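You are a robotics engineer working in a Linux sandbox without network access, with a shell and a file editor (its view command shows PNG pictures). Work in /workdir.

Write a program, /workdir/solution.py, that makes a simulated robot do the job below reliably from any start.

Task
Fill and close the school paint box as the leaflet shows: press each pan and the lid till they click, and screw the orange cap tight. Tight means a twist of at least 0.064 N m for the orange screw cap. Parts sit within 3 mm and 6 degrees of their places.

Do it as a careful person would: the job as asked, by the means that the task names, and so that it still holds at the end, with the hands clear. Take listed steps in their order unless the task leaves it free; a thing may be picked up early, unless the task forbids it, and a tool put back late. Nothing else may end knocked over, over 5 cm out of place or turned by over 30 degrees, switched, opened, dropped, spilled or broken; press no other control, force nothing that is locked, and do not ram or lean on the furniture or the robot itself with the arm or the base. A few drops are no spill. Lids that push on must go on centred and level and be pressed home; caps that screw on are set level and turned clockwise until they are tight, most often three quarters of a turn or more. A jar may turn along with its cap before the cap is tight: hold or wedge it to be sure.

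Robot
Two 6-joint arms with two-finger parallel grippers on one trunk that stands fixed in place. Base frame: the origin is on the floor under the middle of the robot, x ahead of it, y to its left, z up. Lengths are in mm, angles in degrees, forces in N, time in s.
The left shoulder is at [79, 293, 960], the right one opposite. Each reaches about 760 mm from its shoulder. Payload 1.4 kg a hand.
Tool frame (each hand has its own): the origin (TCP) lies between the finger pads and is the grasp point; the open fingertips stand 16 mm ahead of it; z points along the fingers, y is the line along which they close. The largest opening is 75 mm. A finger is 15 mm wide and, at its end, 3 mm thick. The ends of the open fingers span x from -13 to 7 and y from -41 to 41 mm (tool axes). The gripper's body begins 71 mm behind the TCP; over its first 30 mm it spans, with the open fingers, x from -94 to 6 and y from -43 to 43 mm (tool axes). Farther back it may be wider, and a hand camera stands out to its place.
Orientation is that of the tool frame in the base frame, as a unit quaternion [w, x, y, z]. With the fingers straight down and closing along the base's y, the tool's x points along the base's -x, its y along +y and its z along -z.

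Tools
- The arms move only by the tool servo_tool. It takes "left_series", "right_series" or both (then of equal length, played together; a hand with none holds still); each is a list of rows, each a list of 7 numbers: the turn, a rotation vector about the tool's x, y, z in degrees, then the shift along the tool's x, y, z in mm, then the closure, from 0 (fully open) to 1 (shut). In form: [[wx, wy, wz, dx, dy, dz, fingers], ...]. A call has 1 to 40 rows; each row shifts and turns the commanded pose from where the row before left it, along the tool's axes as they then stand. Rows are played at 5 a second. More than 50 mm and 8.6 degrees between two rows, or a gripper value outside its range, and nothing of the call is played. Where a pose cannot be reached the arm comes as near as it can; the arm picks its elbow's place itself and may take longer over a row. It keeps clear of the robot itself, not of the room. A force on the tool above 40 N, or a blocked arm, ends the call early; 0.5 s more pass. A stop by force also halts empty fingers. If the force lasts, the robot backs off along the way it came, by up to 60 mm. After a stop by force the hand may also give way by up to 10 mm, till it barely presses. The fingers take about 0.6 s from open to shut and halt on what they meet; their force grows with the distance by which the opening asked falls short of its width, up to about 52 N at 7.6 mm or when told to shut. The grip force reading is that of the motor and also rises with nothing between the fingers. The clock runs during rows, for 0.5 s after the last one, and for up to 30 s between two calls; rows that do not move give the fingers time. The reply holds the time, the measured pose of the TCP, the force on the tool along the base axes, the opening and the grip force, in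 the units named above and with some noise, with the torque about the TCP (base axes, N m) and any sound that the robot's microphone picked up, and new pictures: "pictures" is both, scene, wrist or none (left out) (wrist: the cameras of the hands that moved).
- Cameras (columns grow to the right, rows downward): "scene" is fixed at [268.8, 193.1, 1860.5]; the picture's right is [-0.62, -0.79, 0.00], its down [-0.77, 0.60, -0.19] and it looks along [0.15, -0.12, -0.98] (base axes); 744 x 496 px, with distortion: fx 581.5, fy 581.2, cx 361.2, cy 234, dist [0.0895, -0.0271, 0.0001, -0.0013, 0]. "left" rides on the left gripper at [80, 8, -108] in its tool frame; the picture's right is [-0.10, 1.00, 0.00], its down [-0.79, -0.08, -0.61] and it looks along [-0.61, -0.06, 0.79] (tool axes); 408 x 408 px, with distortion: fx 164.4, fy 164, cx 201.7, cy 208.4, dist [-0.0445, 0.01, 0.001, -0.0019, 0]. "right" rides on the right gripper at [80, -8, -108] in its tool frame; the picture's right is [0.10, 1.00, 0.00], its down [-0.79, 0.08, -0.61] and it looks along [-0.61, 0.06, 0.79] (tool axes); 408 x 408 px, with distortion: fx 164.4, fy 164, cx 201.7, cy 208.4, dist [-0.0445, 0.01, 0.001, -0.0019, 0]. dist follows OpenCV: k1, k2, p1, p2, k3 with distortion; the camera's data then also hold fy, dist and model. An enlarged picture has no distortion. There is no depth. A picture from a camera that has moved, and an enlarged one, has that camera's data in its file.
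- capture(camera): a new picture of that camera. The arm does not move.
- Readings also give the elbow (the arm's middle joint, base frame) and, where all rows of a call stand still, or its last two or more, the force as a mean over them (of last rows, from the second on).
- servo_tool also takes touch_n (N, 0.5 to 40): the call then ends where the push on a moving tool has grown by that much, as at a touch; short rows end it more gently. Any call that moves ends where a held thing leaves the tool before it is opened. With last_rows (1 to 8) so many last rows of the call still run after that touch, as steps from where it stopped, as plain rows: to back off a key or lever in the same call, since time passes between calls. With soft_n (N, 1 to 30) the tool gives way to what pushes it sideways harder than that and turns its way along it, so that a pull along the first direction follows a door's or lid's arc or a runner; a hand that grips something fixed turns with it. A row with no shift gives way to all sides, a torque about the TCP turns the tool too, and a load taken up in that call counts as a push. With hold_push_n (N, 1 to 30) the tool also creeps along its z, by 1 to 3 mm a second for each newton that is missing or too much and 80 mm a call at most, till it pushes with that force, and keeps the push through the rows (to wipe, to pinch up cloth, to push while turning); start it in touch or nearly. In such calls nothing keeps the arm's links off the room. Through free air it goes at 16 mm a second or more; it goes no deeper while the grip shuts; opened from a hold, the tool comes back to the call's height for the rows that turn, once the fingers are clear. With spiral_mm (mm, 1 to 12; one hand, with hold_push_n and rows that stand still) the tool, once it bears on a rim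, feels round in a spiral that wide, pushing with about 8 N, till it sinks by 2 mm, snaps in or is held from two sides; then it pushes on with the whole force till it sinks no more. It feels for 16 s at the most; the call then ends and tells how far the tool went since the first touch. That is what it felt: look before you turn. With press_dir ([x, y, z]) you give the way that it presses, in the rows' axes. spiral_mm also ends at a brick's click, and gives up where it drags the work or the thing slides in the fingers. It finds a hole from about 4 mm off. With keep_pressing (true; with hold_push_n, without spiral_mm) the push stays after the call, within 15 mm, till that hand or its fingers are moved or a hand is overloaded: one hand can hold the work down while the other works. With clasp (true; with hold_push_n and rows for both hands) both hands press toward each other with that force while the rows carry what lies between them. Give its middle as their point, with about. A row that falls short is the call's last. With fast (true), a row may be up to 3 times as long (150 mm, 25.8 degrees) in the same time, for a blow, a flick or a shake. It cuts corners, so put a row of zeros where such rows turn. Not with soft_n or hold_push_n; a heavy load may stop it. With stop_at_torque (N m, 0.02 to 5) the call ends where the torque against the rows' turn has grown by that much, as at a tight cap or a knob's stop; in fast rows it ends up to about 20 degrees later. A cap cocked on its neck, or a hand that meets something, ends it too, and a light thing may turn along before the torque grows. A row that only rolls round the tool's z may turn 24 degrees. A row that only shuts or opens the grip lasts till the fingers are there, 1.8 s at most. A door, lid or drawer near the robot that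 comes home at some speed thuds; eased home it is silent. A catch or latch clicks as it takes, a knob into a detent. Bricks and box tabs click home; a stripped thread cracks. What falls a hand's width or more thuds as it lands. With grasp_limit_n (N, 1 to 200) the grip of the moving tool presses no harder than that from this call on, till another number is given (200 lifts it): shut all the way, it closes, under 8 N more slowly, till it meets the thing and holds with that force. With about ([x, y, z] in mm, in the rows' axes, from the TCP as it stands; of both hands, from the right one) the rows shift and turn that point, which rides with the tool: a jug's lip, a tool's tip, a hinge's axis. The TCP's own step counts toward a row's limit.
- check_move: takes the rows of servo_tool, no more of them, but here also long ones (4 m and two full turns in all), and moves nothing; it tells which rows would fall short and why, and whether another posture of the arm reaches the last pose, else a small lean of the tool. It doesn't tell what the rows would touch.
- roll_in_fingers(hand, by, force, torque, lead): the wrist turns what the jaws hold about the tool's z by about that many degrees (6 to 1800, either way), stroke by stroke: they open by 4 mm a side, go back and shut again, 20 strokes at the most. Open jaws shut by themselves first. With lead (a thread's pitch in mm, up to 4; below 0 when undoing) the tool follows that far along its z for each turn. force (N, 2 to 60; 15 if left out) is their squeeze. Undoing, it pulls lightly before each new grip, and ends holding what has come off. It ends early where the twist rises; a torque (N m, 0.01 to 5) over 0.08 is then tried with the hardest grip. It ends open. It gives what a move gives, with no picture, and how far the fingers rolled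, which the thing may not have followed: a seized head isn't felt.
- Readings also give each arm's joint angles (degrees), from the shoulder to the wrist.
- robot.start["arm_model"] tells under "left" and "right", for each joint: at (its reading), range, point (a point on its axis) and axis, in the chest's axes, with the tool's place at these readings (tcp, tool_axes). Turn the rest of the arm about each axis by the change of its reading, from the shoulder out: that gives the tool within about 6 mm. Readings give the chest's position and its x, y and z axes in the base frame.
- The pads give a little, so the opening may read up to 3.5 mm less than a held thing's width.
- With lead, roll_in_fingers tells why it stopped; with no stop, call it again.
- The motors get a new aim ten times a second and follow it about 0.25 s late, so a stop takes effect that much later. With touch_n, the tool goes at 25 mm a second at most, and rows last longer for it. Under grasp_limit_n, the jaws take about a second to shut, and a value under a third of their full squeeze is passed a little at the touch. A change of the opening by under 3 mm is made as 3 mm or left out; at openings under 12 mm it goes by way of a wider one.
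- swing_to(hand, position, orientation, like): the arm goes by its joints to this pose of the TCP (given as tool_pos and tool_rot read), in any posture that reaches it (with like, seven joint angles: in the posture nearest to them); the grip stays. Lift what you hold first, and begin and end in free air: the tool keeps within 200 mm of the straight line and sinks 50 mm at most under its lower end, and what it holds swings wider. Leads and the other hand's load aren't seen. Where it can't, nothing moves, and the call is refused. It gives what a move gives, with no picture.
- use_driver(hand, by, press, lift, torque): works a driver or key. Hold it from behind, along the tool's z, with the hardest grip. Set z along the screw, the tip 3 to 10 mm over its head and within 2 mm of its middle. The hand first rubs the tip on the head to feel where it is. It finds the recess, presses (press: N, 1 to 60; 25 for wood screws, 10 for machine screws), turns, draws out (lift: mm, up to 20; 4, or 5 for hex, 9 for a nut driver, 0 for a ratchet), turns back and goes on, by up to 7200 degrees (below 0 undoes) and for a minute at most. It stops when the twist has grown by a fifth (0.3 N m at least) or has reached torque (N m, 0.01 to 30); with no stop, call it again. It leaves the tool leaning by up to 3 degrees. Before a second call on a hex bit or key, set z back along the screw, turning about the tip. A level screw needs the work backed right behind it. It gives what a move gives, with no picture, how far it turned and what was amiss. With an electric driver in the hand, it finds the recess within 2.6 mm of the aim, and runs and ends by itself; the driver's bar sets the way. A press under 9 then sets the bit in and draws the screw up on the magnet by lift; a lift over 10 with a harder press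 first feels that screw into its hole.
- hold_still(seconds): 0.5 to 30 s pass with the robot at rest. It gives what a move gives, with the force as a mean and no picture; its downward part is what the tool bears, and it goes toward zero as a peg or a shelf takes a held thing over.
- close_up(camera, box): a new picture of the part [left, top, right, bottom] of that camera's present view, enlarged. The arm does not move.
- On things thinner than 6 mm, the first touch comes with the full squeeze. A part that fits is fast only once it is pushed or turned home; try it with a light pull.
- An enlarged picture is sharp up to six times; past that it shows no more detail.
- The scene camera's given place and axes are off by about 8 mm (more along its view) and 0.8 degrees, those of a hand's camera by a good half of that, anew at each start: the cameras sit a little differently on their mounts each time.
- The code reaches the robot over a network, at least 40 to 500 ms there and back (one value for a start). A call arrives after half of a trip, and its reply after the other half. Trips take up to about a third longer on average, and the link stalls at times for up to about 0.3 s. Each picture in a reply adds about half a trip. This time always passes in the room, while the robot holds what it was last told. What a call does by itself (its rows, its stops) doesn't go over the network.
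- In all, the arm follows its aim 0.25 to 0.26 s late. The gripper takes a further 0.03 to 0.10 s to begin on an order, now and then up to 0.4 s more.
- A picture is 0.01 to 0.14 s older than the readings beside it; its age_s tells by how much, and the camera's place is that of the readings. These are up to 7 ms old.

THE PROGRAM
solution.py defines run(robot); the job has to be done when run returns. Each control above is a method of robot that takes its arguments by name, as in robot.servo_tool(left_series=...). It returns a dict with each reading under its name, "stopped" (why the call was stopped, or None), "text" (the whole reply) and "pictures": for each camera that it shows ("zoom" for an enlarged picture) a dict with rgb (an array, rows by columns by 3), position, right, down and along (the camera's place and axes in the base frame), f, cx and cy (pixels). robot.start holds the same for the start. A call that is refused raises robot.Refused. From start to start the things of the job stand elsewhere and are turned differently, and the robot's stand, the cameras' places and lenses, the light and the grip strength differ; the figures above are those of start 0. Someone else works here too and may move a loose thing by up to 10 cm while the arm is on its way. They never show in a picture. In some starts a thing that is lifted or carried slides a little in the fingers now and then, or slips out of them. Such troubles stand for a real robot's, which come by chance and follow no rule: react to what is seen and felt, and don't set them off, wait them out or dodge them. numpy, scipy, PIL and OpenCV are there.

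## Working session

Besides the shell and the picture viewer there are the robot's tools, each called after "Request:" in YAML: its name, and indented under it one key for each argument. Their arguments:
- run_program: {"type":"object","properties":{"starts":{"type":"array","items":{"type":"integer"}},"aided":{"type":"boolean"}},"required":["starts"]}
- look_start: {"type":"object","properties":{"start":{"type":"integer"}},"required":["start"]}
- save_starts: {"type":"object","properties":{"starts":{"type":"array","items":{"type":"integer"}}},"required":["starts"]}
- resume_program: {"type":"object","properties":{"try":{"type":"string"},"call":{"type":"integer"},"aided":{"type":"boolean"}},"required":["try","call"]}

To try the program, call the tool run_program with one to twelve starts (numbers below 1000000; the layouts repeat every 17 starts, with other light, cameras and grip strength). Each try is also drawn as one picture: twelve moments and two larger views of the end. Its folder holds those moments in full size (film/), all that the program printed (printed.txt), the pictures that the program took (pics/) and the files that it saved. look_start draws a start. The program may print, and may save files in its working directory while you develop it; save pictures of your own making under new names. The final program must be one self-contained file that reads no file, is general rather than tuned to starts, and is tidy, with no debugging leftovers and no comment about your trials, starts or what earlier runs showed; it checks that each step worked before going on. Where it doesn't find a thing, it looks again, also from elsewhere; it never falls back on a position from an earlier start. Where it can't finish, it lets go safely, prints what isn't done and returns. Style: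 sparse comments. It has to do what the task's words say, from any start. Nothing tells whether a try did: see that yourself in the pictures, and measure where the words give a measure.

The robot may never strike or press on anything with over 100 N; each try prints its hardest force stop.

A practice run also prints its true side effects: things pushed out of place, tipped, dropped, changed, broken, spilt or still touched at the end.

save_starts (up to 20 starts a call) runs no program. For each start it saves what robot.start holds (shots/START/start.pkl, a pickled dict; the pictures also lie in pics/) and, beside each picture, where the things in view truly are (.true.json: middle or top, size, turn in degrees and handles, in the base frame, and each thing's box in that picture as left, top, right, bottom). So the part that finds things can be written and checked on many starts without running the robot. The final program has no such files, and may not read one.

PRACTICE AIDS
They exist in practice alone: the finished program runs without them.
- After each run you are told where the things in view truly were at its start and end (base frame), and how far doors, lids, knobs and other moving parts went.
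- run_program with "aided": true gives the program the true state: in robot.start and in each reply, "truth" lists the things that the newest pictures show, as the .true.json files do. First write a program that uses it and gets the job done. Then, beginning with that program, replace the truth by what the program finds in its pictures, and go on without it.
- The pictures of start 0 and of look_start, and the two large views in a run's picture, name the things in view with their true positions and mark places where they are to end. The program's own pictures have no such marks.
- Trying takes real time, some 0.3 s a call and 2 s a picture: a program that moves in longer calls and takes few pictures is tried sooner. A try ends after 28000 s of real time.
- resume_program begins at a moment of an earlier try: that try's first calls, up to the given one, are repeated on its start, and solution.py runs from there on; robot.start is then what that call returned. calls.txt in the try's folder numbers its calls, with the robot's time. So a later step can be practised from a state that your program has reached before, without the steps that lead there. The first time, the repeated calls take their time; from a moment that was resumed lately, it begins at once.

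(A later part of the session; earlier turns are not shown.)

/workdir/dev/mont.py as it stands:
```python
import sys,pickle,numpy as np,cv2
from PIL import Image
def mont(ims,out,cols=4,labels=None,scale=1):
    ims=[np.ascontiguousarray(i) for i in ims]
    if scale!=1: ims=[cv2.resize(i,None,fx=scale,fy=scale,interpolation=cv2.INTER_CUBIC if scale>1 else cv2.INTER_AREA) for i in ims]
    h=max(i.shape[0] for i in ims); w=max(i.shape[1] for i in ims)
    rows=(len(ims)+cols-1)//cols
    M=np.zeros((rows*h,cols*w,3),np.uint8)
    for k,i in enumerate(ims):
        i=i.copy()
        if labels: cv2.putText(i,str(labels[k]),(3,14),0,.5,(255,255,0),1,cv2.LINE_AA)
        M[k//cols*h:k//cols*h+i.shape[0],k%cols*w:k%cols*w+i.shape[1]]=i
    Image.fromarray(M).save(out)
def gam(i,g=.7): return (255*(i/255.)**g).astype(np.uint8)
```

View /workdir/pics/a.png

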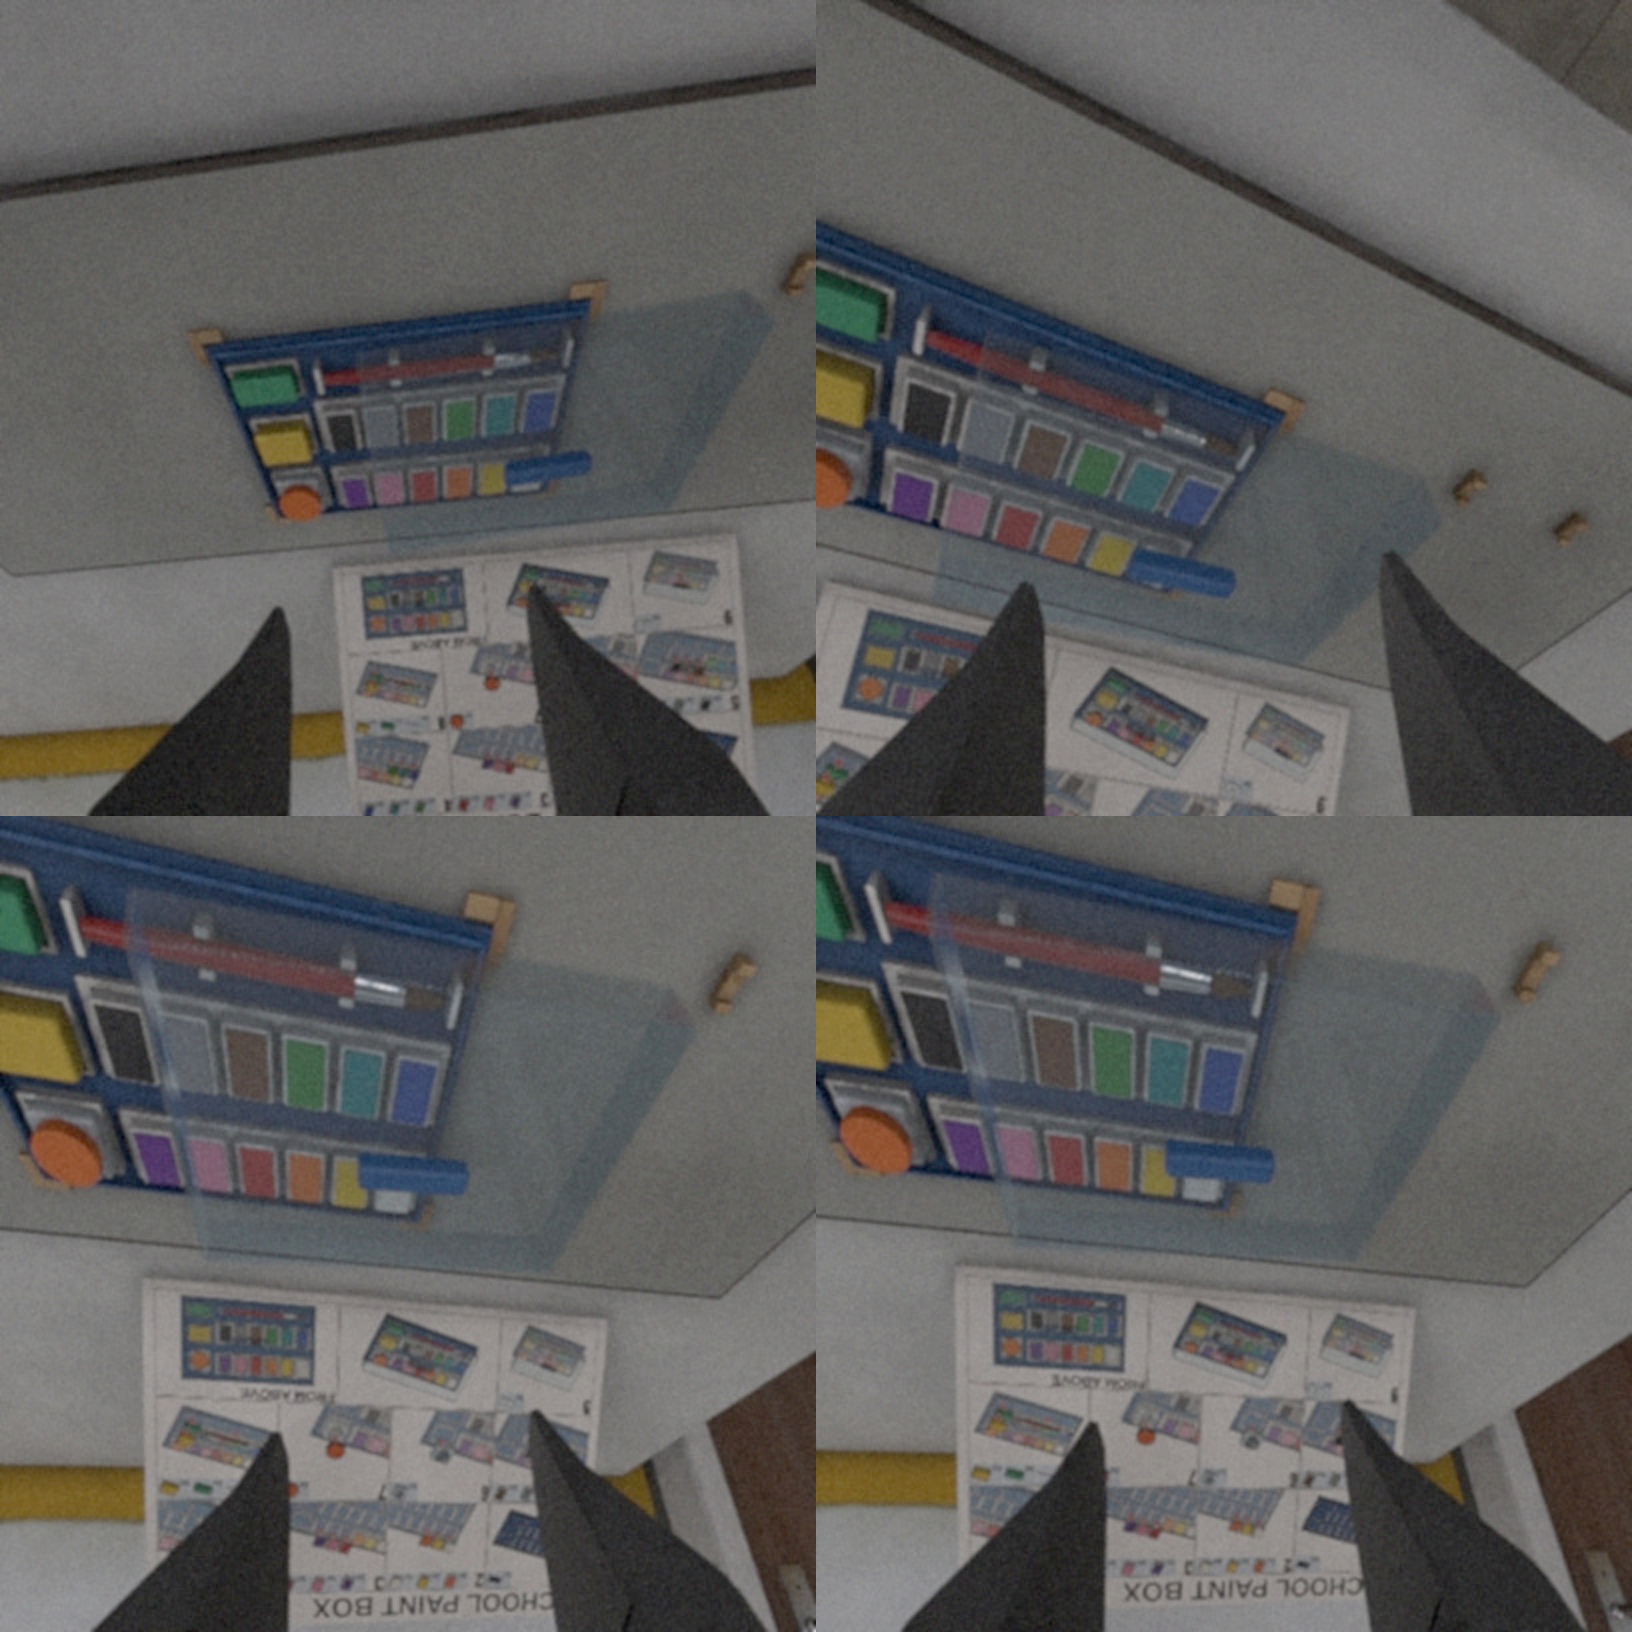

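```bash
cd /workdir && cat src/40_shapes.py && cat src/20_view.py
```

```text
# ---------------------------------------------------------------- the parts' shapes

class Solid:
    """A convex piece with rounded edges. Each edge point lies between two faces, with normals a and b."""

    sign, creased, vivid = 0, True, False

    def outline(self, eye):
        """The fields of Edges, and which of them are in sight, for eyes of shape (..., 3)."""
        sight = unit(eye[..., None, :] - self.base)
        a, b = (sight * self.a).sum(-1), (sight * self.b).sum(-1)
        ridge = unit(self.a + self.b)
        rim = a * b < 0
        out = unit(np.cross(self.along, sight))
        out *= np.sign((out * ridge).sum(-1, keepdims=True) + 1e-9)
        radius = np.broadcast_to(self.radius, len(self.base))
        points = self.base + radius[:, None] * np.where(rim[..., None], out, ridge)
        blur = np.where(rim, 0.12, 0.12 + 0.25 * radius)
        crease = (np.minimum(a, b) > 0.3) & self.creased
        sign = np.where(rim & self.vivid, 3, self.sign)
        return points, np.broadcast_to(self.along, points.shape), out, sign, blur, rim | crease

    def hull(self):
        return self.base + self.a * np.max(self.radius) + self.b * np.max(self.radius)

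    def crossing(self, eye, way, axes):
        first, last = ((self.centre + side * (self.half - 0.3) - eye)[..., axes] / way[..., axes] for side in (-1, 1))
        return np.minimum(first, last).max(-1), np.maximum(first, last).min(-1)


class Block(Solid):
    def __init__(self, size, radius, height=0.0, step=2.5, vivid=False):
        self.half, self.radius, self.centre, self.vivid = np.divide(size, 2), radius, height * Z, vivid
        rows = []
        for i, sa, sb in itertools.product(range(3), (-1, 1), (-1, 1)):
            along, a, b = np.roll(np.eye(3), -i, 0) * [[1], [sa], [sb]]
            n = round(2 * (self.half[i] - radius) / step)
            rows += [(self.centre + (a + b + along * (2 * k + 1 - n) / n) * (self.half - radius), along, a, b)
                     for k in range(n)]
        self.base, self.along, self.a, self.b = np.swapaxes(rows, 0, 1)

    def faces(self):
        """For each way to pinch it: the closing axis, the width, and the half size of the face that the pads meet."""
        return [(axis, 2 * self.half[axis], self.half - 0.5 * np.max(self.radius)) for axis in range(3)]

    def hull(self):
        return self.centre + corners(-self.half, self.half)

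    def hides(self, eye, points):
        enter, leave = self.crossing(eye, points - eye + 1e-9, [0, 1, 2])
        return (enter < leave) & (enter < 1)


class Drum(Solid):
    def __init__(self, width, length, radius, height=0.0, step=2.5, vivid=False):
        self.half, self.radius, self.centre, self.vivid = np.array([width, width, length]) / 2, radius, height * Z, vivid
        n = round(np.pi * width / step)
        self.a = np.tile(rot(Z, np.arange(n) * 2 * np.pi / n) @ X, (2, 1))
        self.b = np.repeat([Z, -Z], n, 0)
        self.base, self.along = self.centre + (self.a + self.b) * (self.half - radius), np.cross(Z, self.a)
        n = round(length / step)
        self.levels = np.tile((2 * np.arange(n) + 1 - n) / n * (length / 2 - radius), 2)

    def faces(self):
        return [(0, 2 * self.half[0], np.array([9, 2, self.half[2] - 0.5]))]

    def outline(self, eye):
        toward = unit(eye * (1, 1, 0))[..., None, :]
        lean = np.minimum(self.half[0] / norm(eye[..., :2]), 1)[..., None, None]
        sides = np.repeat([-1, 1], len(self.levels) // 2)[:, None]
        out = lean * toward + np.sqrt(1 - lean ** 2) * sides * np.cross(Z, toward)
        points = self.centre + out * self.half[0] + self.levels[:, None] * Z
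        steep = np.broadcast_to((norm(unit(eye)[..., :2]) > 0.3)[..., None], points.shape[:-1])
        flanks = points, np.broadcast_to(Z, points.shape), out, np.full(steep.shape, 3 * self.vivid), np.full(steep.shape, 0.25), steep
        return [np.concatenate(pair, eye.ndim - 1) for pair in zip(super().outline(eye), flanks)]

    def hides(self, eye, points):
        way = points - eye + 1e-9
        enter, leave = self.crossing(eye, way, [2])
        square = (way[..., :2] ** 2).sum(-1)
        nearest = -(eye * way)[..., :2].sum(-1) / square
        depth = ((self.half[0] - 0.3) ** 2 - ((eye + nearest[..., None] * way)[..., :2] ** 2).sum(-1)) / square
        chord = np.sqrt(np.maximum(depth, 0))
        enter, leave = np.maximum(enter, nearest - chord), np.minimum(leave, nearest + chord)
        return (enter < leave) & (enter < 1)


class Lathe:
    """A slender piece turned about z, given as rows of height and radius. It is painted between its first two marks."""

    def __init__(self, profile, marks, step=2.5):
        self.heights, self.radii = np.transpose(profile)
        self.levels = np.tile(np.arange(self.heights[0] + 1, self.heights[-1], step), 2)
        self.marks, self.centre = np.repeat(marks, 3), 0 * Z

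    def faces(self):
        return [(0, 2 * self.radii.max(), np.array([9, 1.5, 14]))]

    def hull(self):
        half = np.array([self.radii.max(), self.radii.max(), self.heights[-1]])
        return corners(-half, half)

    def outline(self, eye):
        toward = unit(eye * (1, 1, 0))[..., None, :]
        flank = np.repeat([-1, 1], len(self.levels) // 2)[:, None] * np.cross(Z, toward)
        ring = unit(toward + np.resize([-0.6, 0, 0.6], len(self.marks))[:, None] * np.cross(Z, toward))
        out, levels = np.concatenate([flank, ring], -2), np.r_[self.levels, self.marks]
        points = out * np.interp(levels, self.heights, self.radii)[:, None] + levels[:, None] * Z
        along = np.concatenate([0 * flank + Z, np.cross(Z, ring)], -2)
        out = np.concatenate([flank, 0 * ring + np.outer(np.sign(self.marks), Z)], -2)
        seen = norm(unit(eye[..., None, :] - points)[..., :2]) > 0.3
        sign = np.broadcast_to(3 * (levels <= self.marks[3]), seen.shape)
        return points, along, out, sign, np.full(seen.shape, 0.2), seen

    def hides(self, eye, points):
        way = points - eye + 1e-9
        nearest = -(eye * way)[..., :2].sum(-1) / (way[..., :2] ** 2).sum(-1)
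        spot = eye + nearest[..., None] * way
        return (nearest < 1) & (norm(spot[..., :2]) < np.interp(spot[..., 2], self.heights, self.radii, 0, 0))


class Shell(Block):
    """A block of clear, bluish plastic: only its rim shows, and it hides nothing."""

    sign, creased = 2, False

    def hides(self, eye, points):
        return np.zeros(points.shape[:-1], bool)


class Mouth:
    """The rim of a round opening in a face that looks up (side 1) or down (-1)."""

    def __init__(self, width, height, side, step=2.5):
        n = round(np.pi * width / step)
        self.out, self.side = rot(Z, np.arange(n) * 2 * np.pi / n) @ X, side
        self.points = height * Z + self.out * width / 2

    def outline(self, eye):
        seen = unit(eye[..., None, :] - self.points)[..., 2] * self.side > 0.25
        points, along, out = (np.broadcast_to(v, seen.shape + (3,)) for v in (self.points, np.cross(Z, self.out), self.out))
        return points, along, out, np.full(seen.shape, -1), np.full(seen.shape, 0.15), seen

    @staticmethod
    def hides(eye, points):
        return np.zeros(points.shape[:-1], bool)


class Shape:
    """A part made of pieces, about the middle of its size. The turns leave it the same.

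    It is held by its first piece, which the grip makes narrower by the share squash.
    Of its edges, the share clarity can be expected to show in a picture.
    """

    def __init__(self, name, size, pieces, turns, squash=0.0, clarity=1.0):
        self.name, self.half, self.pieces, self.turns = name, np.divide(size, 2), pieces, np.array(turns)
        self.squash, self.clarity = squash, clarity
        self.corners = corners(-self.half, self.half)
        self.rim = np.concatenate([np.linspace(a, b, int(norm(a - b) / 15) + 2) for a, b in itertools.combinations(self.corners, 2)
                                   if np.sum(a != b) == 1])
        self.solids = [piece for piece in pieces if not isinstance(piece, Mouth)]
        self.hulls = [piece.hull() for piece in self.solids]

    def outline(self, eye):
        parts = []
        for piece in self.pieces:
            *fields, seen = piece.outline(eye)
            for other in self.pieces:
                if other is not piece:
                    seen = seen & ~other.hides(eye[..., None, :], fields[0])
            parts.append((*fields, seen))
        return [np.concatenate(field, eye.ndim - 1) for field in zip(*parts)]

    def edges(self, view, place):
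        *fields, seen = self.outline((view.eye - place[:3, 3]) @ place[:3, :3])
        return Edges(*fields)[seen]

    def hides(self, place, eye, points):
        start, ends = (eye - place[:3, 3]) @ place[:3, :3], (points - place[:3, 3]) @ place[:3, :3]
        return np.any([piece.hides(start, ends) for piece in self.pieces], 0)


class Pan(Shape):
    """A white body with a cake of paint on top. The rim around the cake is brighter than what borders on it."""

    def __init__(self):
        body, cake = Block((22, 32, 13.5), 1.2, -0.75), Block((19.6, 29.6, 1.5), 0.7, 6.75)
        upper, foot = body.a[:, 2] + body.b[:, 2] > 0, cake.a[:, 2] + cake.b[:, 2] < 0
        body.sign, body.creased, cake.creased = upper * 1, ~upper, False
        cake.base[foot] += (cake.a + cake.b)[foot] * cake.radius
        cake.radius = cake.radius * ~foot
        super().__init__("pan", (22, 32, 15), [body, cake], spins(2))

    def outline(self, eye):
        points, along, out, sign, blur, seen = super().outline(eye)
        body, eye = self.pieces[0], eye[..., None, :]
        beside = points + 0.6 * out
        on_rim = body.hides(eye, eye + 2 * (beside - eye)) & (np.arange(seen.shape[-1]) >= len(body.base))
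        return points, along, out, np.where(on_rim, -1, sign), blur, seen


def spins(n):
    return list(rot(Z, np.arange(n) * 2 * np.pi / n))


ANY_WAY_UP = spins(2) + [turn @ rot(X, np.pi) for turn in spins(2)]
PAN = Pan()
WELL = Shape("well", (34, 34, 25.3), [Block((34, 34, 18), 3, -3.65), Drum(24, 7.3, 0.3, 9), Mouth(21.3, 12.65, 1)], spins(4),
             clarity=0.9)
DABBER = Shape("dabber", (36, 26, 18), [Block((36, 26, 18), 2.8, vivid=True)], ANY_WAY_UP, 0.17)
ERASER = Shape("eraser", (40, 18, 15), [Block((40, 18, 15), 2, vivid=True)], ANY_WAY_UP, 0.03)
CAP = Shape("cap", (31.7, 31.7, 12), [Drum(31.7, 12, 1.4, vivid=True)], spins(24))
BRUSH = Shape("brush", (9, 9, 152), [Lathe(((-76, 2.7), (-60, 3.5), (-40, 4.3), (34, 4.3), (45, 3.8), (56, 3.5), (62, 4.1),
                                             (66, 3.5), (71, 2.5), (76, 0.6)), (-76, 34, 56))], spins(24))
LID = Shape("lid", (150, 240, 35.4), [Block((12, 60, 14), 2, 24.7), Shell((149.8, 239.8, 35.4), 0.3, 0, 4)], spins(2), clarity=0.64)


# ---------------------------------------------------------------- pictures and edge fitting

class View:
    """An undistorted picture, the pose of its camera in a frame, and what is known to block the sight."""

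    def __init__(self, pic, cam):
        self.rgb = cv2.GaussianBlur(pic["rgb"].astype(np.float32), (0, 0), 0.8)
        self.f, self.centre = pic["f"], np.array([pic["cx"], pic["cy"]]) - 0.5
        self.cam, self.frame = cam, np.eye(4)
        self.clear = np.zeros(self.rgb.shape[:2], np.float32)
        self.clear[2:-2, 2:-2] = 1
        self.grain = max(0.4, 1.1 * float(np.median(abs(self.rgb[2::3, ::3] - self.rgb[:-2:3, ::3]))))

    def layers(self):
        vivid = np.clip(2 * (self.rgb[..., :2].max(-1) - self.rgb[..., 2]), 0, np.ptp(self.rgb, axis=-1))
        return np.dstack([self.rgb, vivid])

    @property
    def eye(self):
        return self.cam[:3, 3]

    def pixels(self, pts):
        local = (np.asarray(pts, float) - self.eye) @ self.cam[:3, :3]
        depth = np.maximum(local[..., 2], 1.0)
        return local[..., :2] / depth[..., None] * self.f + self.centre, depth

    def rays(self, uv):
        flat = (np.asarray(uv, float) - self.centre) / self.f
        return unit(np.concatenate([flat, np.ones_like(flat[..., :1])], -1) @ self.cam[:3, :3].T)

    def on_plane(self, uv, height):
        rays = self.rays(uv)
        return self.eye + rays * (height - self.eye[2]) / rays[..., 2:]

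    @staticmethod
    def sample(image, uv):
        grid = np.clip(uv, -9, 9999).astype(np.float32).reshape(len(uv), -1, 2)
        return cv2.remap(image, grid, None, cv2.INTER_LINEAR).reshape(uv.shape[:-1] + image.shape[2:])

    def block(self, pts, margin):
        """Marks the convex hull of the points as hiding what lies behind it."""
        uv, depth = self.pixels(pts)
        hull = cv2.convexHull(np.clip(uv, -5000, 5000).round().astype(np.int32))
        cv2.fillConvexPoly(self.clear, hull, 0)
        cv2.polylines(self.clear, [hull], True, 0, int(min(2 * margin * self.f / depth.mean(), 60)) + 1)

    def block_fingers(self, tool, opening, margin=1.0):
        for finger in apply(tool, finger_sections(opening)):
            for a, b in zip(finger, finger[1:]):
                self.block(np.r_[a, b], margin)
        self.block(apply(tool, corners((-100, -50, -120), (8, 50, -55))), margin)


class Edges:
    """Points on a model's edges, each with the edge's direction and the side that faces outward.

    sign tells what the inner side looks like: 1 brighter, -1 darker, 2 bluer, 3 more vivid, 0 just different.
    blur is how far (mm) the step may lie from the point.
    """

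    TINTS = np.array([[0, 0, 0, 0], [1, 1, 1, 0], [-4.5, 0.9, 3.3, 0], [0, 0, 0, 3], [-1, -1, -1, 0]]) / 3
    FIELDS = ("points", "along", "out", "sign", "blur")

    def __init__(self, points, along, out, sign=0, blur=0.12):
        self.points = np.asarray(points, float).reshape(-1, 3)
        self.along, self.out = (np.broadcast_to(v, self.points.shape) for v in (along, out))
        self.sign, self.blur = (np.broadcast_to(v, len(self.points)) for v in (sign, blur))

    def __len__(self):
        return len(self.points)

    def __getitem__(self, keep):
        return Edges(*(getattr(self, k)[keep] for k in self.FIELDS))

    def placed(self, t):
        return Edges(apply(t, self.points), self.along @ t[:3, :3].T, self.out @ t[:3, :3].T, self.sign, self.blur)

    @staticmethod
    def join(parts):
        return Edges(*(np.concatenate([getattr(p, k) for p in parts]) for k in Edges.FIELDS))

    @staticmethod
    def line(a, b, out, sign=0, step=3.0):
        a, b = np.asarray(a, float), np.asarray(b, float)
        n = max(1, round(float(norm(b - a)) / step))
        return Edges(a + np.outer((np.arange(n) + 0.5) / n, b - a), unit(b - a), out, sign)

    @staticmethod
    def rectangle(centre, size, sign=0, step=3.0, trim=1.0):
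        sides = [(s * d * size[i] / 2, e * (size[1 - i] / 2 - trim), s * d)
                 for i, (d, e) in enumerate(((X, Y), (Y, X))) for s in (-1, 1)]
        return Edges.join([Edges.line(centre + mid - half, centre + mid + half, out, sign, step)
                           for mid, half, out in sides])


def find_steps(view, edges, reach):
    """Looks across each edge for the best step in the picture, within reach (mm).

    Returns the edges in sight, their normals in the picture, the steps' pixels and their strength.
    """
    uv, depth = view.pixels(edges.points)
    keep = (view.sample(view.clear, uv) > 0.99) & (depth > 20) if len(edges) else np.zeros(0, bool)
    edges, uv, depth = edges[keep], uv[keep], depth[keep]
    if not len(edges):
        return edges, uv, uv, depth
    run = view.pixels(edges.points + 0.1 * edges.along)[0] - uv
    normal = unit(run) @ [[0, 1], [-1, 0]]
    normal *= np.sign(((view.pixels(edges.points + 0.1 * edges.out)[0] - uv) * normal).sum(1))[:, None]
    pitch = np.maximum(reach * view.f / depth, 2.5) / 12
    spots = uv[:, None] + (pitch[:, None] * np.arange(-12, 13))[..., None] * normal[:, None]
    half = np.maximum(pitch, 1.0)[:, None, None] * normal[:, None]
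    slope = sum(view.sample(view.layers, spots + k * run[:, None] - half) -
                view.sample(view.layers, spots + k * run[:, None] + half) for k in (-7, 0, 7)) / 3
    sign = edges.sign.astype(int)[:, None]
    strength = np.where(sign == 0, norm(slope[..., :3]) / 1.5, (slope * Edges.TINTS[sign]).sum(-1))
    strength *= np.minimum(view.sample(view.clear, spots - 2 * half), view.sample(view.clear, spots + 2 * half)) > 0.99
    peak = (strength[:, 1:-1] >= strength[:, :-2]) & (strength[:, 1:-1] > strength[:, 2:])
    best = np.argmax(peak * strength[:, 1:-1] * np.exp(-np.linspace(-1, 1, 23) ** 2), 1) + 1
    rows = np.arange(len(best))
    a, b, c = (strength[rows, best + k] for k in (-1, 0, 1))
    offset = best - 12 + np.clip(0.5 * (c - a) / np.maximum(2 * b - a - c, 1e-6), -0.5, 0.5)
    return edges, normal, uv + (offset * pitch)[:, None] * normal, np.maximum(b, 0) * peak[rows, best - 1]


class Fit:
    """A model's pose found from its edges in some views, held near a prior pose.

    model(view, pose) gives the edges in sight, in the model's own frame. Each view may be off
    sideways by about slack. info is the pictures' information matrix, support the number of edge
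    points that were found where the pose puts them, and share their part of all points in sight.
    """

    def __init__(self, model, views, start, spread, reaches, prior=None, slack=1e-3, shifts=None):
        self.pose, self.shifts = start, np.zeros((len(views), 2)) if shifts is None else shifts
        prior = start if prior is None else prior
        hold = np.eye(6 + self.shifts.size) / slack ** 2
        hold[:6, :6] = np.diag(spread ** -2.0) if np.ndim(spread) == 1 else np.linalg.inv(spread)
        for reach in reaches:
            found = [find_steps(v, model(v, self.pose).placed(self.seen_by(v, k)), reach) for k, v in enumerate(views)]
            local = [apply(inv(self.seen_by(v, k)), found[k][0].points) for k, v in enumerate(views)]
            trust = np.concatenate([f[3] ** 2 / (f[3] ** 2 + (3.5 * v.grain) ** 2) for f, v in zip(found, views)])
            for tolerance in (0.6 * reach, 0.3 * reach):
                parts = [self.linearise(v, k, local[k], found[k]) for k, v in enumerate(views)]
                miss, slopes, noise = (np.concatenate(x) for x in zip(*parts))
                weight = trust / (1 + (miss / np.maximum(tolerance, noise)) ** 2) ** 2 / noise ** 2 / 8
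                info = slopes.T * weight @ slopes
                pull = slopes.T @ (weight * miss) + hold @ np.r_[gap(self.pose, prior), -self.shifts.ravel()]
                step = np.linalg.solve(info + hold, pull)
                self.pose, self.shifts = moved(self.pose, step[:6]), self.shifts + step[6:].reshape(-1, 2)
        self.info, self.spread = info[:6, :6], np.linalg.inv(info + hold)[:6, :6]
        self.support = float((trust / (1 + ((miss - slopes @ step) / (2 * noise)) ** 4)).sum())
        self.count = len(trust)
        self.share, self.merit = self.support / max(self.count, 1), self.support - 0.4 * self.count

    def seen_by(self, view, k):
        return pose(self.pose[:3, :3], self.pose[:3, 3] + view.cam[:3, :2] @ self.shifts[k])

    def linearise(self, view, k, local, found):
        edges, normal, target, _ = found
        place = self.seen_by(view, k)
        points = apply(place, local)
        uv, depth = view.pixels(points)
        push = np.c_[normal, -((uv - view.centre) * normal).sum(1) / view.f] @ view.cam[:3, :3].T
        slopes = np.c_[push, np.cross(points - place[:3, 3], push), np.zeros((len(uv), self.shifts.size))]
        slopes[:, 6 + 2 * k:8 + 2 * k] = normal
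        scale = depth / view.f
        return ((target - uv) * normal).sum(1) * scale, slopes, np.hypot(edges.blur, 0.5 * scale)
```

```bash
cd /workdir && cat dev/dbg.py dev/drop.py dev/lib.py | cut -c1-260; grep -h "track find<take" runs/04[0-5]_*/trace.txt | awk '$4>0 && $5>150 {print $4}' | sort -n | head -30 | tr '\n' ' '
```

```text
import pickle,time,inspect as _insp,traceback
np.set_printoptions(precision=1,suppress=True,linewidth=200)
LOG=[]; OUT=open('trace.txt','w',buffering=1); JOB=[None]; CALLS=[0]; BRIEF=[]
def dg(s): return np.r_[s[:3],s[3:]/DEG]
def now(): return max(a.reply['time'] for a in JOB[0].bench.arms) if JOB[0] else 0
def P(*a): print(f'[{now():.0f}|{len(LOG)-1}]',*a,file=OUT)
def B(*a): P('**',*a); BRIEF.append((f'[{now():.0f}] '+' '.join(map(str,a)))[:700 if 'Error' in str(a) else 110])
def tl(T): return round(np.arccos(np.clip(-T[2,2],-1,1))/DEG)
def wrap(owner,name,before=None,after=None):
    f=getattr(owner,name) if not isinstance(owner,dict) else owner[name]
    def g(*a,**k):
        if before: before(*a,**k)
        r=f(*a,**k)
        if after: after(r,*a,**k)
        return r
    if isinstance(owner,dict): owner[name]=g
    else: setattr(owner,name,g)
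def callers():
    f=_insp.currentframe(); o=[]
    while f:
        if f.f_code.co_name not in('g','callers','<lambda>','_look','_play','_sb'): o.append(f.f_code.co_name)
        f=f.f_back
    return o
def _v(r,self,pic,cam): self.jpg=cv2.imencode('.jpg',pic['rgb'][...,::-1],[1,95,cv2.IMWRITE_JPEG_SAMPLING_FACTOR,cv2.IMWRITE_JPEG_SAMPLING_FACTOR_444])[1]
wrap(View,'__init__',after=_v)
def _look(v,self,*a,**k):
    v.log=dict(tag='<'.join(callers()[:2]),jpg=v.jpg,bgr=True,f=v.f,centre=v.centre,cam=v.cam,tool=v.tool,opening=v.opening,hand=self.hand,q=v.q,time=self.reply['time'],truth=self.truth); LOG.append(v.log)
wrap(Arm,'look',after=_look)
def _track(f,shape,v,place,*a,**k):
    if 'check_hold' in v.log['tag']: P('   slid?',round(f.share,2),f.count,dg(gap(place,f.pose))); return
    v.log.update(uv=v.pixels(shape.edges(v,f.pose).placed(f.pose).points)[0].astype('f4'),share=f.share,shape=shape.name,start=place,pose=f.pose,fcam=v.cam)
    P('   track',v.log['tag'],round(f.share,2),f.count,dg(gap(place,f.pose)),'open',v.opening)
wrap(globals(),'track',after=_track)
def _ch0(s,part,*a): part.was=part.hold
def _ch(r,s,part,*a):
    v=s.views[-1]; m=unhidden(part.shape,s.bench.terrain(),True); f=Fit(m,[v],part.hold,sigmas(.001,.001),(.7,))
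    v.log.update(uv=v.pixels(m(v,part.hold).placed(part.hold).points)[0].astype('f4'),share=f.share,shape=part.shape.name,start=part.was,pose=part.hold,first=part.first_hold,fcam=v.cam)
    P('   hold',v.log['tag'][11:],round(f.share,2),f.count,len(s.views),dg(gap(part.was,part.hold)),'open',v.opening)
wrap(Job,'check_hold',before=_ch0,after=_ch)
TRUTH={}
def _listen(r,s,reply):
    for t in reply.get('truth') or []: TRUTH[t['name']]=t
    s.truth=reply.get('truth')
wrap(Arm,'listen',after=_listen)
def _box(ok,self,v,edges,learn=True):
    v.log.update(uv=v.pixels(edges.points)[0].astype('f4'),share=v.fit.share,ok=ok,learn=learn,fcam=v.cam,info=v.fit.info)
    P('   box',self.hand[0],ok,round(v.fit.share,2),v.fit.count,dg(gap(np.eye(4),v.fit.pose)))
wrap(Arm,'find_box',after=_box)
def _seat(f,shape,terrain,views,place):
    for v in views: v.log.update(uv=v.pixels(unhidden(shape,terrain)(v,f.pose).placed(f.pose).points)[0].astype('f4'),share=f.share,shape=shape.name,start=place,pose=f.pose,fcam=v.cam)
    P('   seat',shape.name,len(views),round(f.share,2),f.count,dg(gap(place,f.pose)))
wrap(globals(),'seat_fit',after=_seat)
wrap(Bench,'look_in_box',after=lambda r,s,part:P('  in_box',r,part.spot,part.pose[2,:3]*100))
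wrap(Job,'poke',before=lambda s,part,step:B(' poke',step.name))
def _id(r,views,point):
    for k,v in enumerate(views):
        v.log.update(spot=point)
        if r: T=r[1].seen_by(v,k); v.log.update(uv=v.pixels(r[0].edges(v,T).placed(T).points)[0].astype('f4'),share=r[1].share,shape=r[0].name,pose=r[1].pose)
    P('  identify',point,r and (r[0].name,round(r[1].share,2),r[1].pose[:3,3],180-tl(r[1].pose)))
wrap(globals(),'identify',after=_id)
def _note(r,self,reply):
    ex=[l[:170] for l in reply['text'].split('\n') if l and not l.startswith(('time','left_','right_','chest','left joints','right joints'))]
    if JOB[0] and (reply.get('stopped') or any('heard' in e or 'reach' in e for e in ex)): (P if all('snap' in e or 'torque' in e or ('blocked' in e and 'press' in callers()) or 'stops so far' in e for e in ex) else B)('  !!',self.hand,callers()[2:5],ex)
wrap(Arm,'note',after=_note)
def FM(a): return np.array(a.reply[a.hand+'_wrist_force']),np.array(a.reply[a.hand+'_moment'])*100
wrap(Job,'__init__',after=lambda r,s,robot:JOB.__setitem__(0,s))
STEP=[0]
wrap(Job,'fit_in',before=lambda s,step,*a:(STEP.__setitem__(0,step.name),P('=====',step.name,'cpu',round(time.process_time()),MEM())))
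wrap(Plan,'first_grasp',after=lambda r,s,place,*a:P('plan',r.arm.hand,'at',place[:3,3],'w',r.width,'tilt',tl(r.place@r.grasp),'cost',round(r.cost,1),'g',r.grasp[:3,3],'askew',round(norm(log(r.hold@r.grasp))/DEG),'margin',round(r.arm.room(r.place@r.grasp)[1])))
wrap(Job,'take',after=lambda r,s,part,*a:B('replan') if not r else P(' taken',part.holder.opening,'paint',part.paints and (np.median(part.paints,0)*100).round()))
wrap(Job,'bring',before=lambda s,part,place:P(' bring',callers()[0],place[:3,3],'tilt',tl(place@inv(part.hold)),'up',place[2,:3]))
wrap(Job,'insert',after=lambda r,s,part,plan,step,goal:(P if r else B)(' inserted',step.name,r,dg(gap(goal,part.pose))))
def _off(r,s,part,place,*a,**k):
    LOG[-1].update(part=moved(place,-r),hold=part.hold,vtool=LOG[-1].get('fcam',LOG[-1]['cam'])@inv(part.holder.cal.mount()),step=STEP[0]); P('  offset',callers()[1],dg(r),'F',FM(part.holder)[0])
wrap(Job,'offset',after=_off)
wrap(Arm,'press',after=lambda r,a,*x:P('  pressed clicks',sum(a.clicks),*FM(a)))
wrap(Arm,'let_go',before=lambda a,o,*x:P('  let_go',o,*FM(a),'at',a.tool[:3,3],'yaw',round(np.arctan2(-a.tool[0,1],a.tool[1,1])/DEG),'w',a.opening))
wrap(Bench,'look_again',before=lambda s,part:P(' look_again',part.shape.name,part.spot))
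wrap(Bench,'scan',before=lambda s,pts,*a:P(' scan',len(pts),[x.name for x in s.missing()]))
wrap(Job,'stroke_for',after=lambda r,s,cap,*a:P(' stroke',r[0].hand,len(r[1]),tl(r[1][0]),r[1][0][:3,3]))
wrap(Job,'turn_cap',after=lambda r,s,a,*x:P('  turned',r,a.opening,*FM(a)))
def _sb(self,*a): Exception.__init__(self,*a); B('SETBACK',STEP[0],str(a[0])[:60],*callers()[1:4])
Setback.__init__=_sb
def save(**kw): pickle.dump(LOG,open('log.pkl','wb'))
_co=Job.carry_out
def _co2(s):
    try: _co(s)
    except (Failure,Setback): raise
    except Exception: B(traceback.format_exc()[-700:]); raise
Job.carry_out=_co2
_run=run
def run(robot):
    try: _run(robot)
    except Exception: B(traceback.format_exc()[-700:])
    finally:
        save(); print('\n'.join(BRIEF[:8])); print('done',len(JOB[0].done),'cpu',round(time.process_time()),'clicks',sum(JOB[0].bench.clicks),'mem',MEM())
def _sv(r,b):
    if not hasattr(b,'dumped'):
        b.dumped=1; pickle.dump(dict(parts=[(p.shape.name,p.pose,p.paints) for p in b.parts],cal=[(a.cal.box,a.cal.seat,a.cal.values) for a in b.arms]),open('parts.pkl','wb'))
wrap(Bench,'survey',after=_sv)
DROPPED=[]
_bring=Job.bring
def _drop(s,part,place):
    if part.shape is LID and not DROPPED and not any('lid' in b for b in BRIEF):
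        share=(0.35,0.5,0.65,0.8,0.9,1.0)[int(s.bench.robot.start['pictures']['scene']['rgb'].sum())%6]
        DROPPED.append(1); arm=part.holder; here=arm.tool@part.hold
        mid=between(here,place,[share])[0]
        arm.travel(mid@inv(part.hold),s.bench.airspace(),apply(part.hold,part.shape.rim),above=lift_for(part.shape)-9)
        B('TEST DROP',share,mid[:3,3]); arm.grip(OPEN,2,may_stop=True)
        arm.slide(moved(arm.tool,(0,-50,0)),may_stop=True); arm.grip(0,may_stop=True)
        raise Setback('test drop')
    return _bring(s,part,place)
Job.bring=_drop
wrap(Job,'has_stayed',after=lambda r,s,part,step,struck:(P if r else B)(' stayed',step.name,r,struck))
def _fl(f,shape,views,point,on_box):
    P('  fit_long',shape.name,point,f and (round(f.share,2),f.pose[:3,3],180-tl(f.pose)))
wrap(globals(),'fit_long',after=_fl)
import pickle,glob,sys,time,os
sys.path.insert(0,'/workdir/dev')
from mont import *
exec(compile(''.join(open(f).read() for f in sorted(glob.glob('/workdir/src/[0-9]*.py'))),'/workdir/dev/_all.py','exec'))
open('/workdir/dev/_all.py','w').write(''.join(open(f).read() for f in sorted(glob.glob('/workdir/src/[0-9]*.py'))))
np.set_printoptions(precision=2,suppress=True,linewidth=200)
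def rtool(r,h):
    q=r[h+'_tool_rot']; return pose(Rotation.from_quat([*q[1:],q[0]]).as_matrix(),r[h+'_tool_pos'])
def pcam(p):
    return pose(Rotation.from_matrix(np.array([p['right'],p['down'],p['along']]).T).as_matrix(),p['position'])
def load(p): return pickle.load(open(p,'rb'))
def draw(view,edges,scale=2,col=(255,0,0),im=None,g=.7):
    if im is None:
        im=gam(view.rgb.clip(0,255),g); im[view.clear<.5]=(im[view.clear<.5]*.7+[0,30,0]).astype('u1')
        im=cv2.resize(im,None,fx=scale,fy=scale,interpolation=cv2.INTER_CUBIC)
    if edges is not None:
      pts=edges.points if hasattr(edges,'points') else edges
      for u in view.pixels(pts)[0]:
        if abs(u).max()<5000: cv2.circle(im,tuple((((u+.5)*scale-.5)*16).round().astype(int).tolist()),16,col,-1,cv2.LINE_AA,4)
    return im
def dg(s): return np.r_[s[:3],s[3:]/DEG]
def lview(l,block=True):
    if 'rgb' not in l: l['rgb']=cv2.imdecode(l['jpg'],1)[...,::-1 if l.get('bgr') else 1].copy()
    v=View(dict(rgb=l['rgb'],f=l['f'],cx=l['centre'][0]+.5,cy=l['centre'][1]+.5),l['cam']); v.tool=l['tool']; v.opening=l['opening']; v.raw=l['rgb']
    if block: v.block_fingers(l['tool'],l['opening'])
    return v
0.34 0.45 0.47 0.48 0.49 0.49 0.49 0.49 0.49 0.5 0.5 0.51 0.51 0.51 0.52 0.52 0.52 0.52 0.53 0.53 0.53 0.54 0.55 0.55 0.56 0.57 0.57 0.57 0.58 0.58 
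```

```bash
cd /workdir && grep -h "fit_long brush" runs/045_*/trace.txt | grep -o "(0\.[0-9]*" | tr '\n' ' '; echo; grep -n '\*\*' runs/045_start272/trace.txt | cut -c1-170 | head -30; echo; grep -n '\*\*' runs/045_start170/trace.txt runs/045_start278/trace.txt runs/045_start281/trace.txt | cut -c1-260
```

```text
(0.89 (0.91 (0.93 (0.83 (0.92 (0.96 (0.92 (0.91 (0.93 (0.93 (0.96 (0.88 
42:[220|71] ** SETBACK white pan the part is not where it was take transfer advance
52:[261|80] ** SETBACK white pan the part is not where it was take transfer advance
212:[608|169] **  poke red pan
446:[1087|298] ** SETBACK grey pan something is in the way transfer advance persist
449:[1094|299] ** SETBACK grey pan something is in the way transfer advance persist
452:[1101|300] ** SETBACK grey pan something is in the way transfer advance persist
455:[1110|301] ** SETBACK grey pan something is in the way transfer advance persist
458:[1117|302] ** SETBACK grey pan something is in the way transfer advance persist
762:[1826|473] ** TEST DROP 0.35 [  8.5 184.1  79.3]
763:[1829|473] ** SETBACK lid test drop insert transfer advance

runs/045_start170/trace.txt:267:[718|195] **   !! right ['follow', 'dip', 'feel_in'] ['stops so far: 2, the hardest at 40 N', 'stopped in row 4 (right hand): the force on the tool passed its limit at 40 N (the readings are from after the stop); the commanded p
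runs/045_start170/trace.txt:268:[718|195] ** SETBACK purple pan stopped in row 4 (right hand): the force on the tool passed  follow dip feel_in
runs/045_start170/trace.txt:366:[965|248] **  poke teal pan
runs/045_start170/trace.txt:796:[2035|484] ** TEST DROP 0.5 [  6.5 140.2  82.1]
runs/045_start170/trace.txt:797:[2039|484] ** SETBACK lid test drop insert transfer advance
runs/045_start278/trace.txt:122:[438|118] **   !! left ['follow', 'let_go', 'release'] ['stops so far: 1, the hardest at 40 N', 'stopped in row 2 (left hand): the force on the tool passed its limit at 40 N (the readings are from after the stop); the commanded 
runs/045_start278/trace.txt:128:[452|120] ** SETBACK orange pan the part is not where it was take transfer advance
runs/045_start278/trace.txt:811:[2108|502] ** TEST DROP 0.65 [ 5.3 98.4 84.3]
runs/045_start278/trace.txt:812:[2112|502] ** SETBACK lid test drop insert transfer advance
runs/045_start281/trace.txt:442:[984|282] **  inserted water well False [-150.8  102.5   -3.     0.5    0.1 -135.9]
runs/045_start281/trace.txt:676:[1536|407] ** SETBACK dabber the part may not be in its place transfer advance persist
runs/045_start281/trace.txt:705:[1572|421] **   !! right ['follow', 'settle', 'insert'] ['right hand out of reach, approached as far as the arm can: row 1 (row 1: joint 4 at its end (1 is at the shoulder); short by 4.0 mm and 1.0 degrees)']
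runs/045_start281/trace.txt:708:[1577|423] ** SETBACK dabber the part is far off its place line_up insert transfer
runs/045_start281/trace.txt:805:[1716|488] **  inserted dabber False [  0.4  -2.8   2.2   0.1  13.8 178.5]
runs/045_start281/trace.txt:856:[1813|516] ** TEST DROP 0.35 [ -8.7 218.3  78.2]
runs/045_start281/trace.txt:857:[1818|516] ** SETBACK lid test drop insert transfer advance
```

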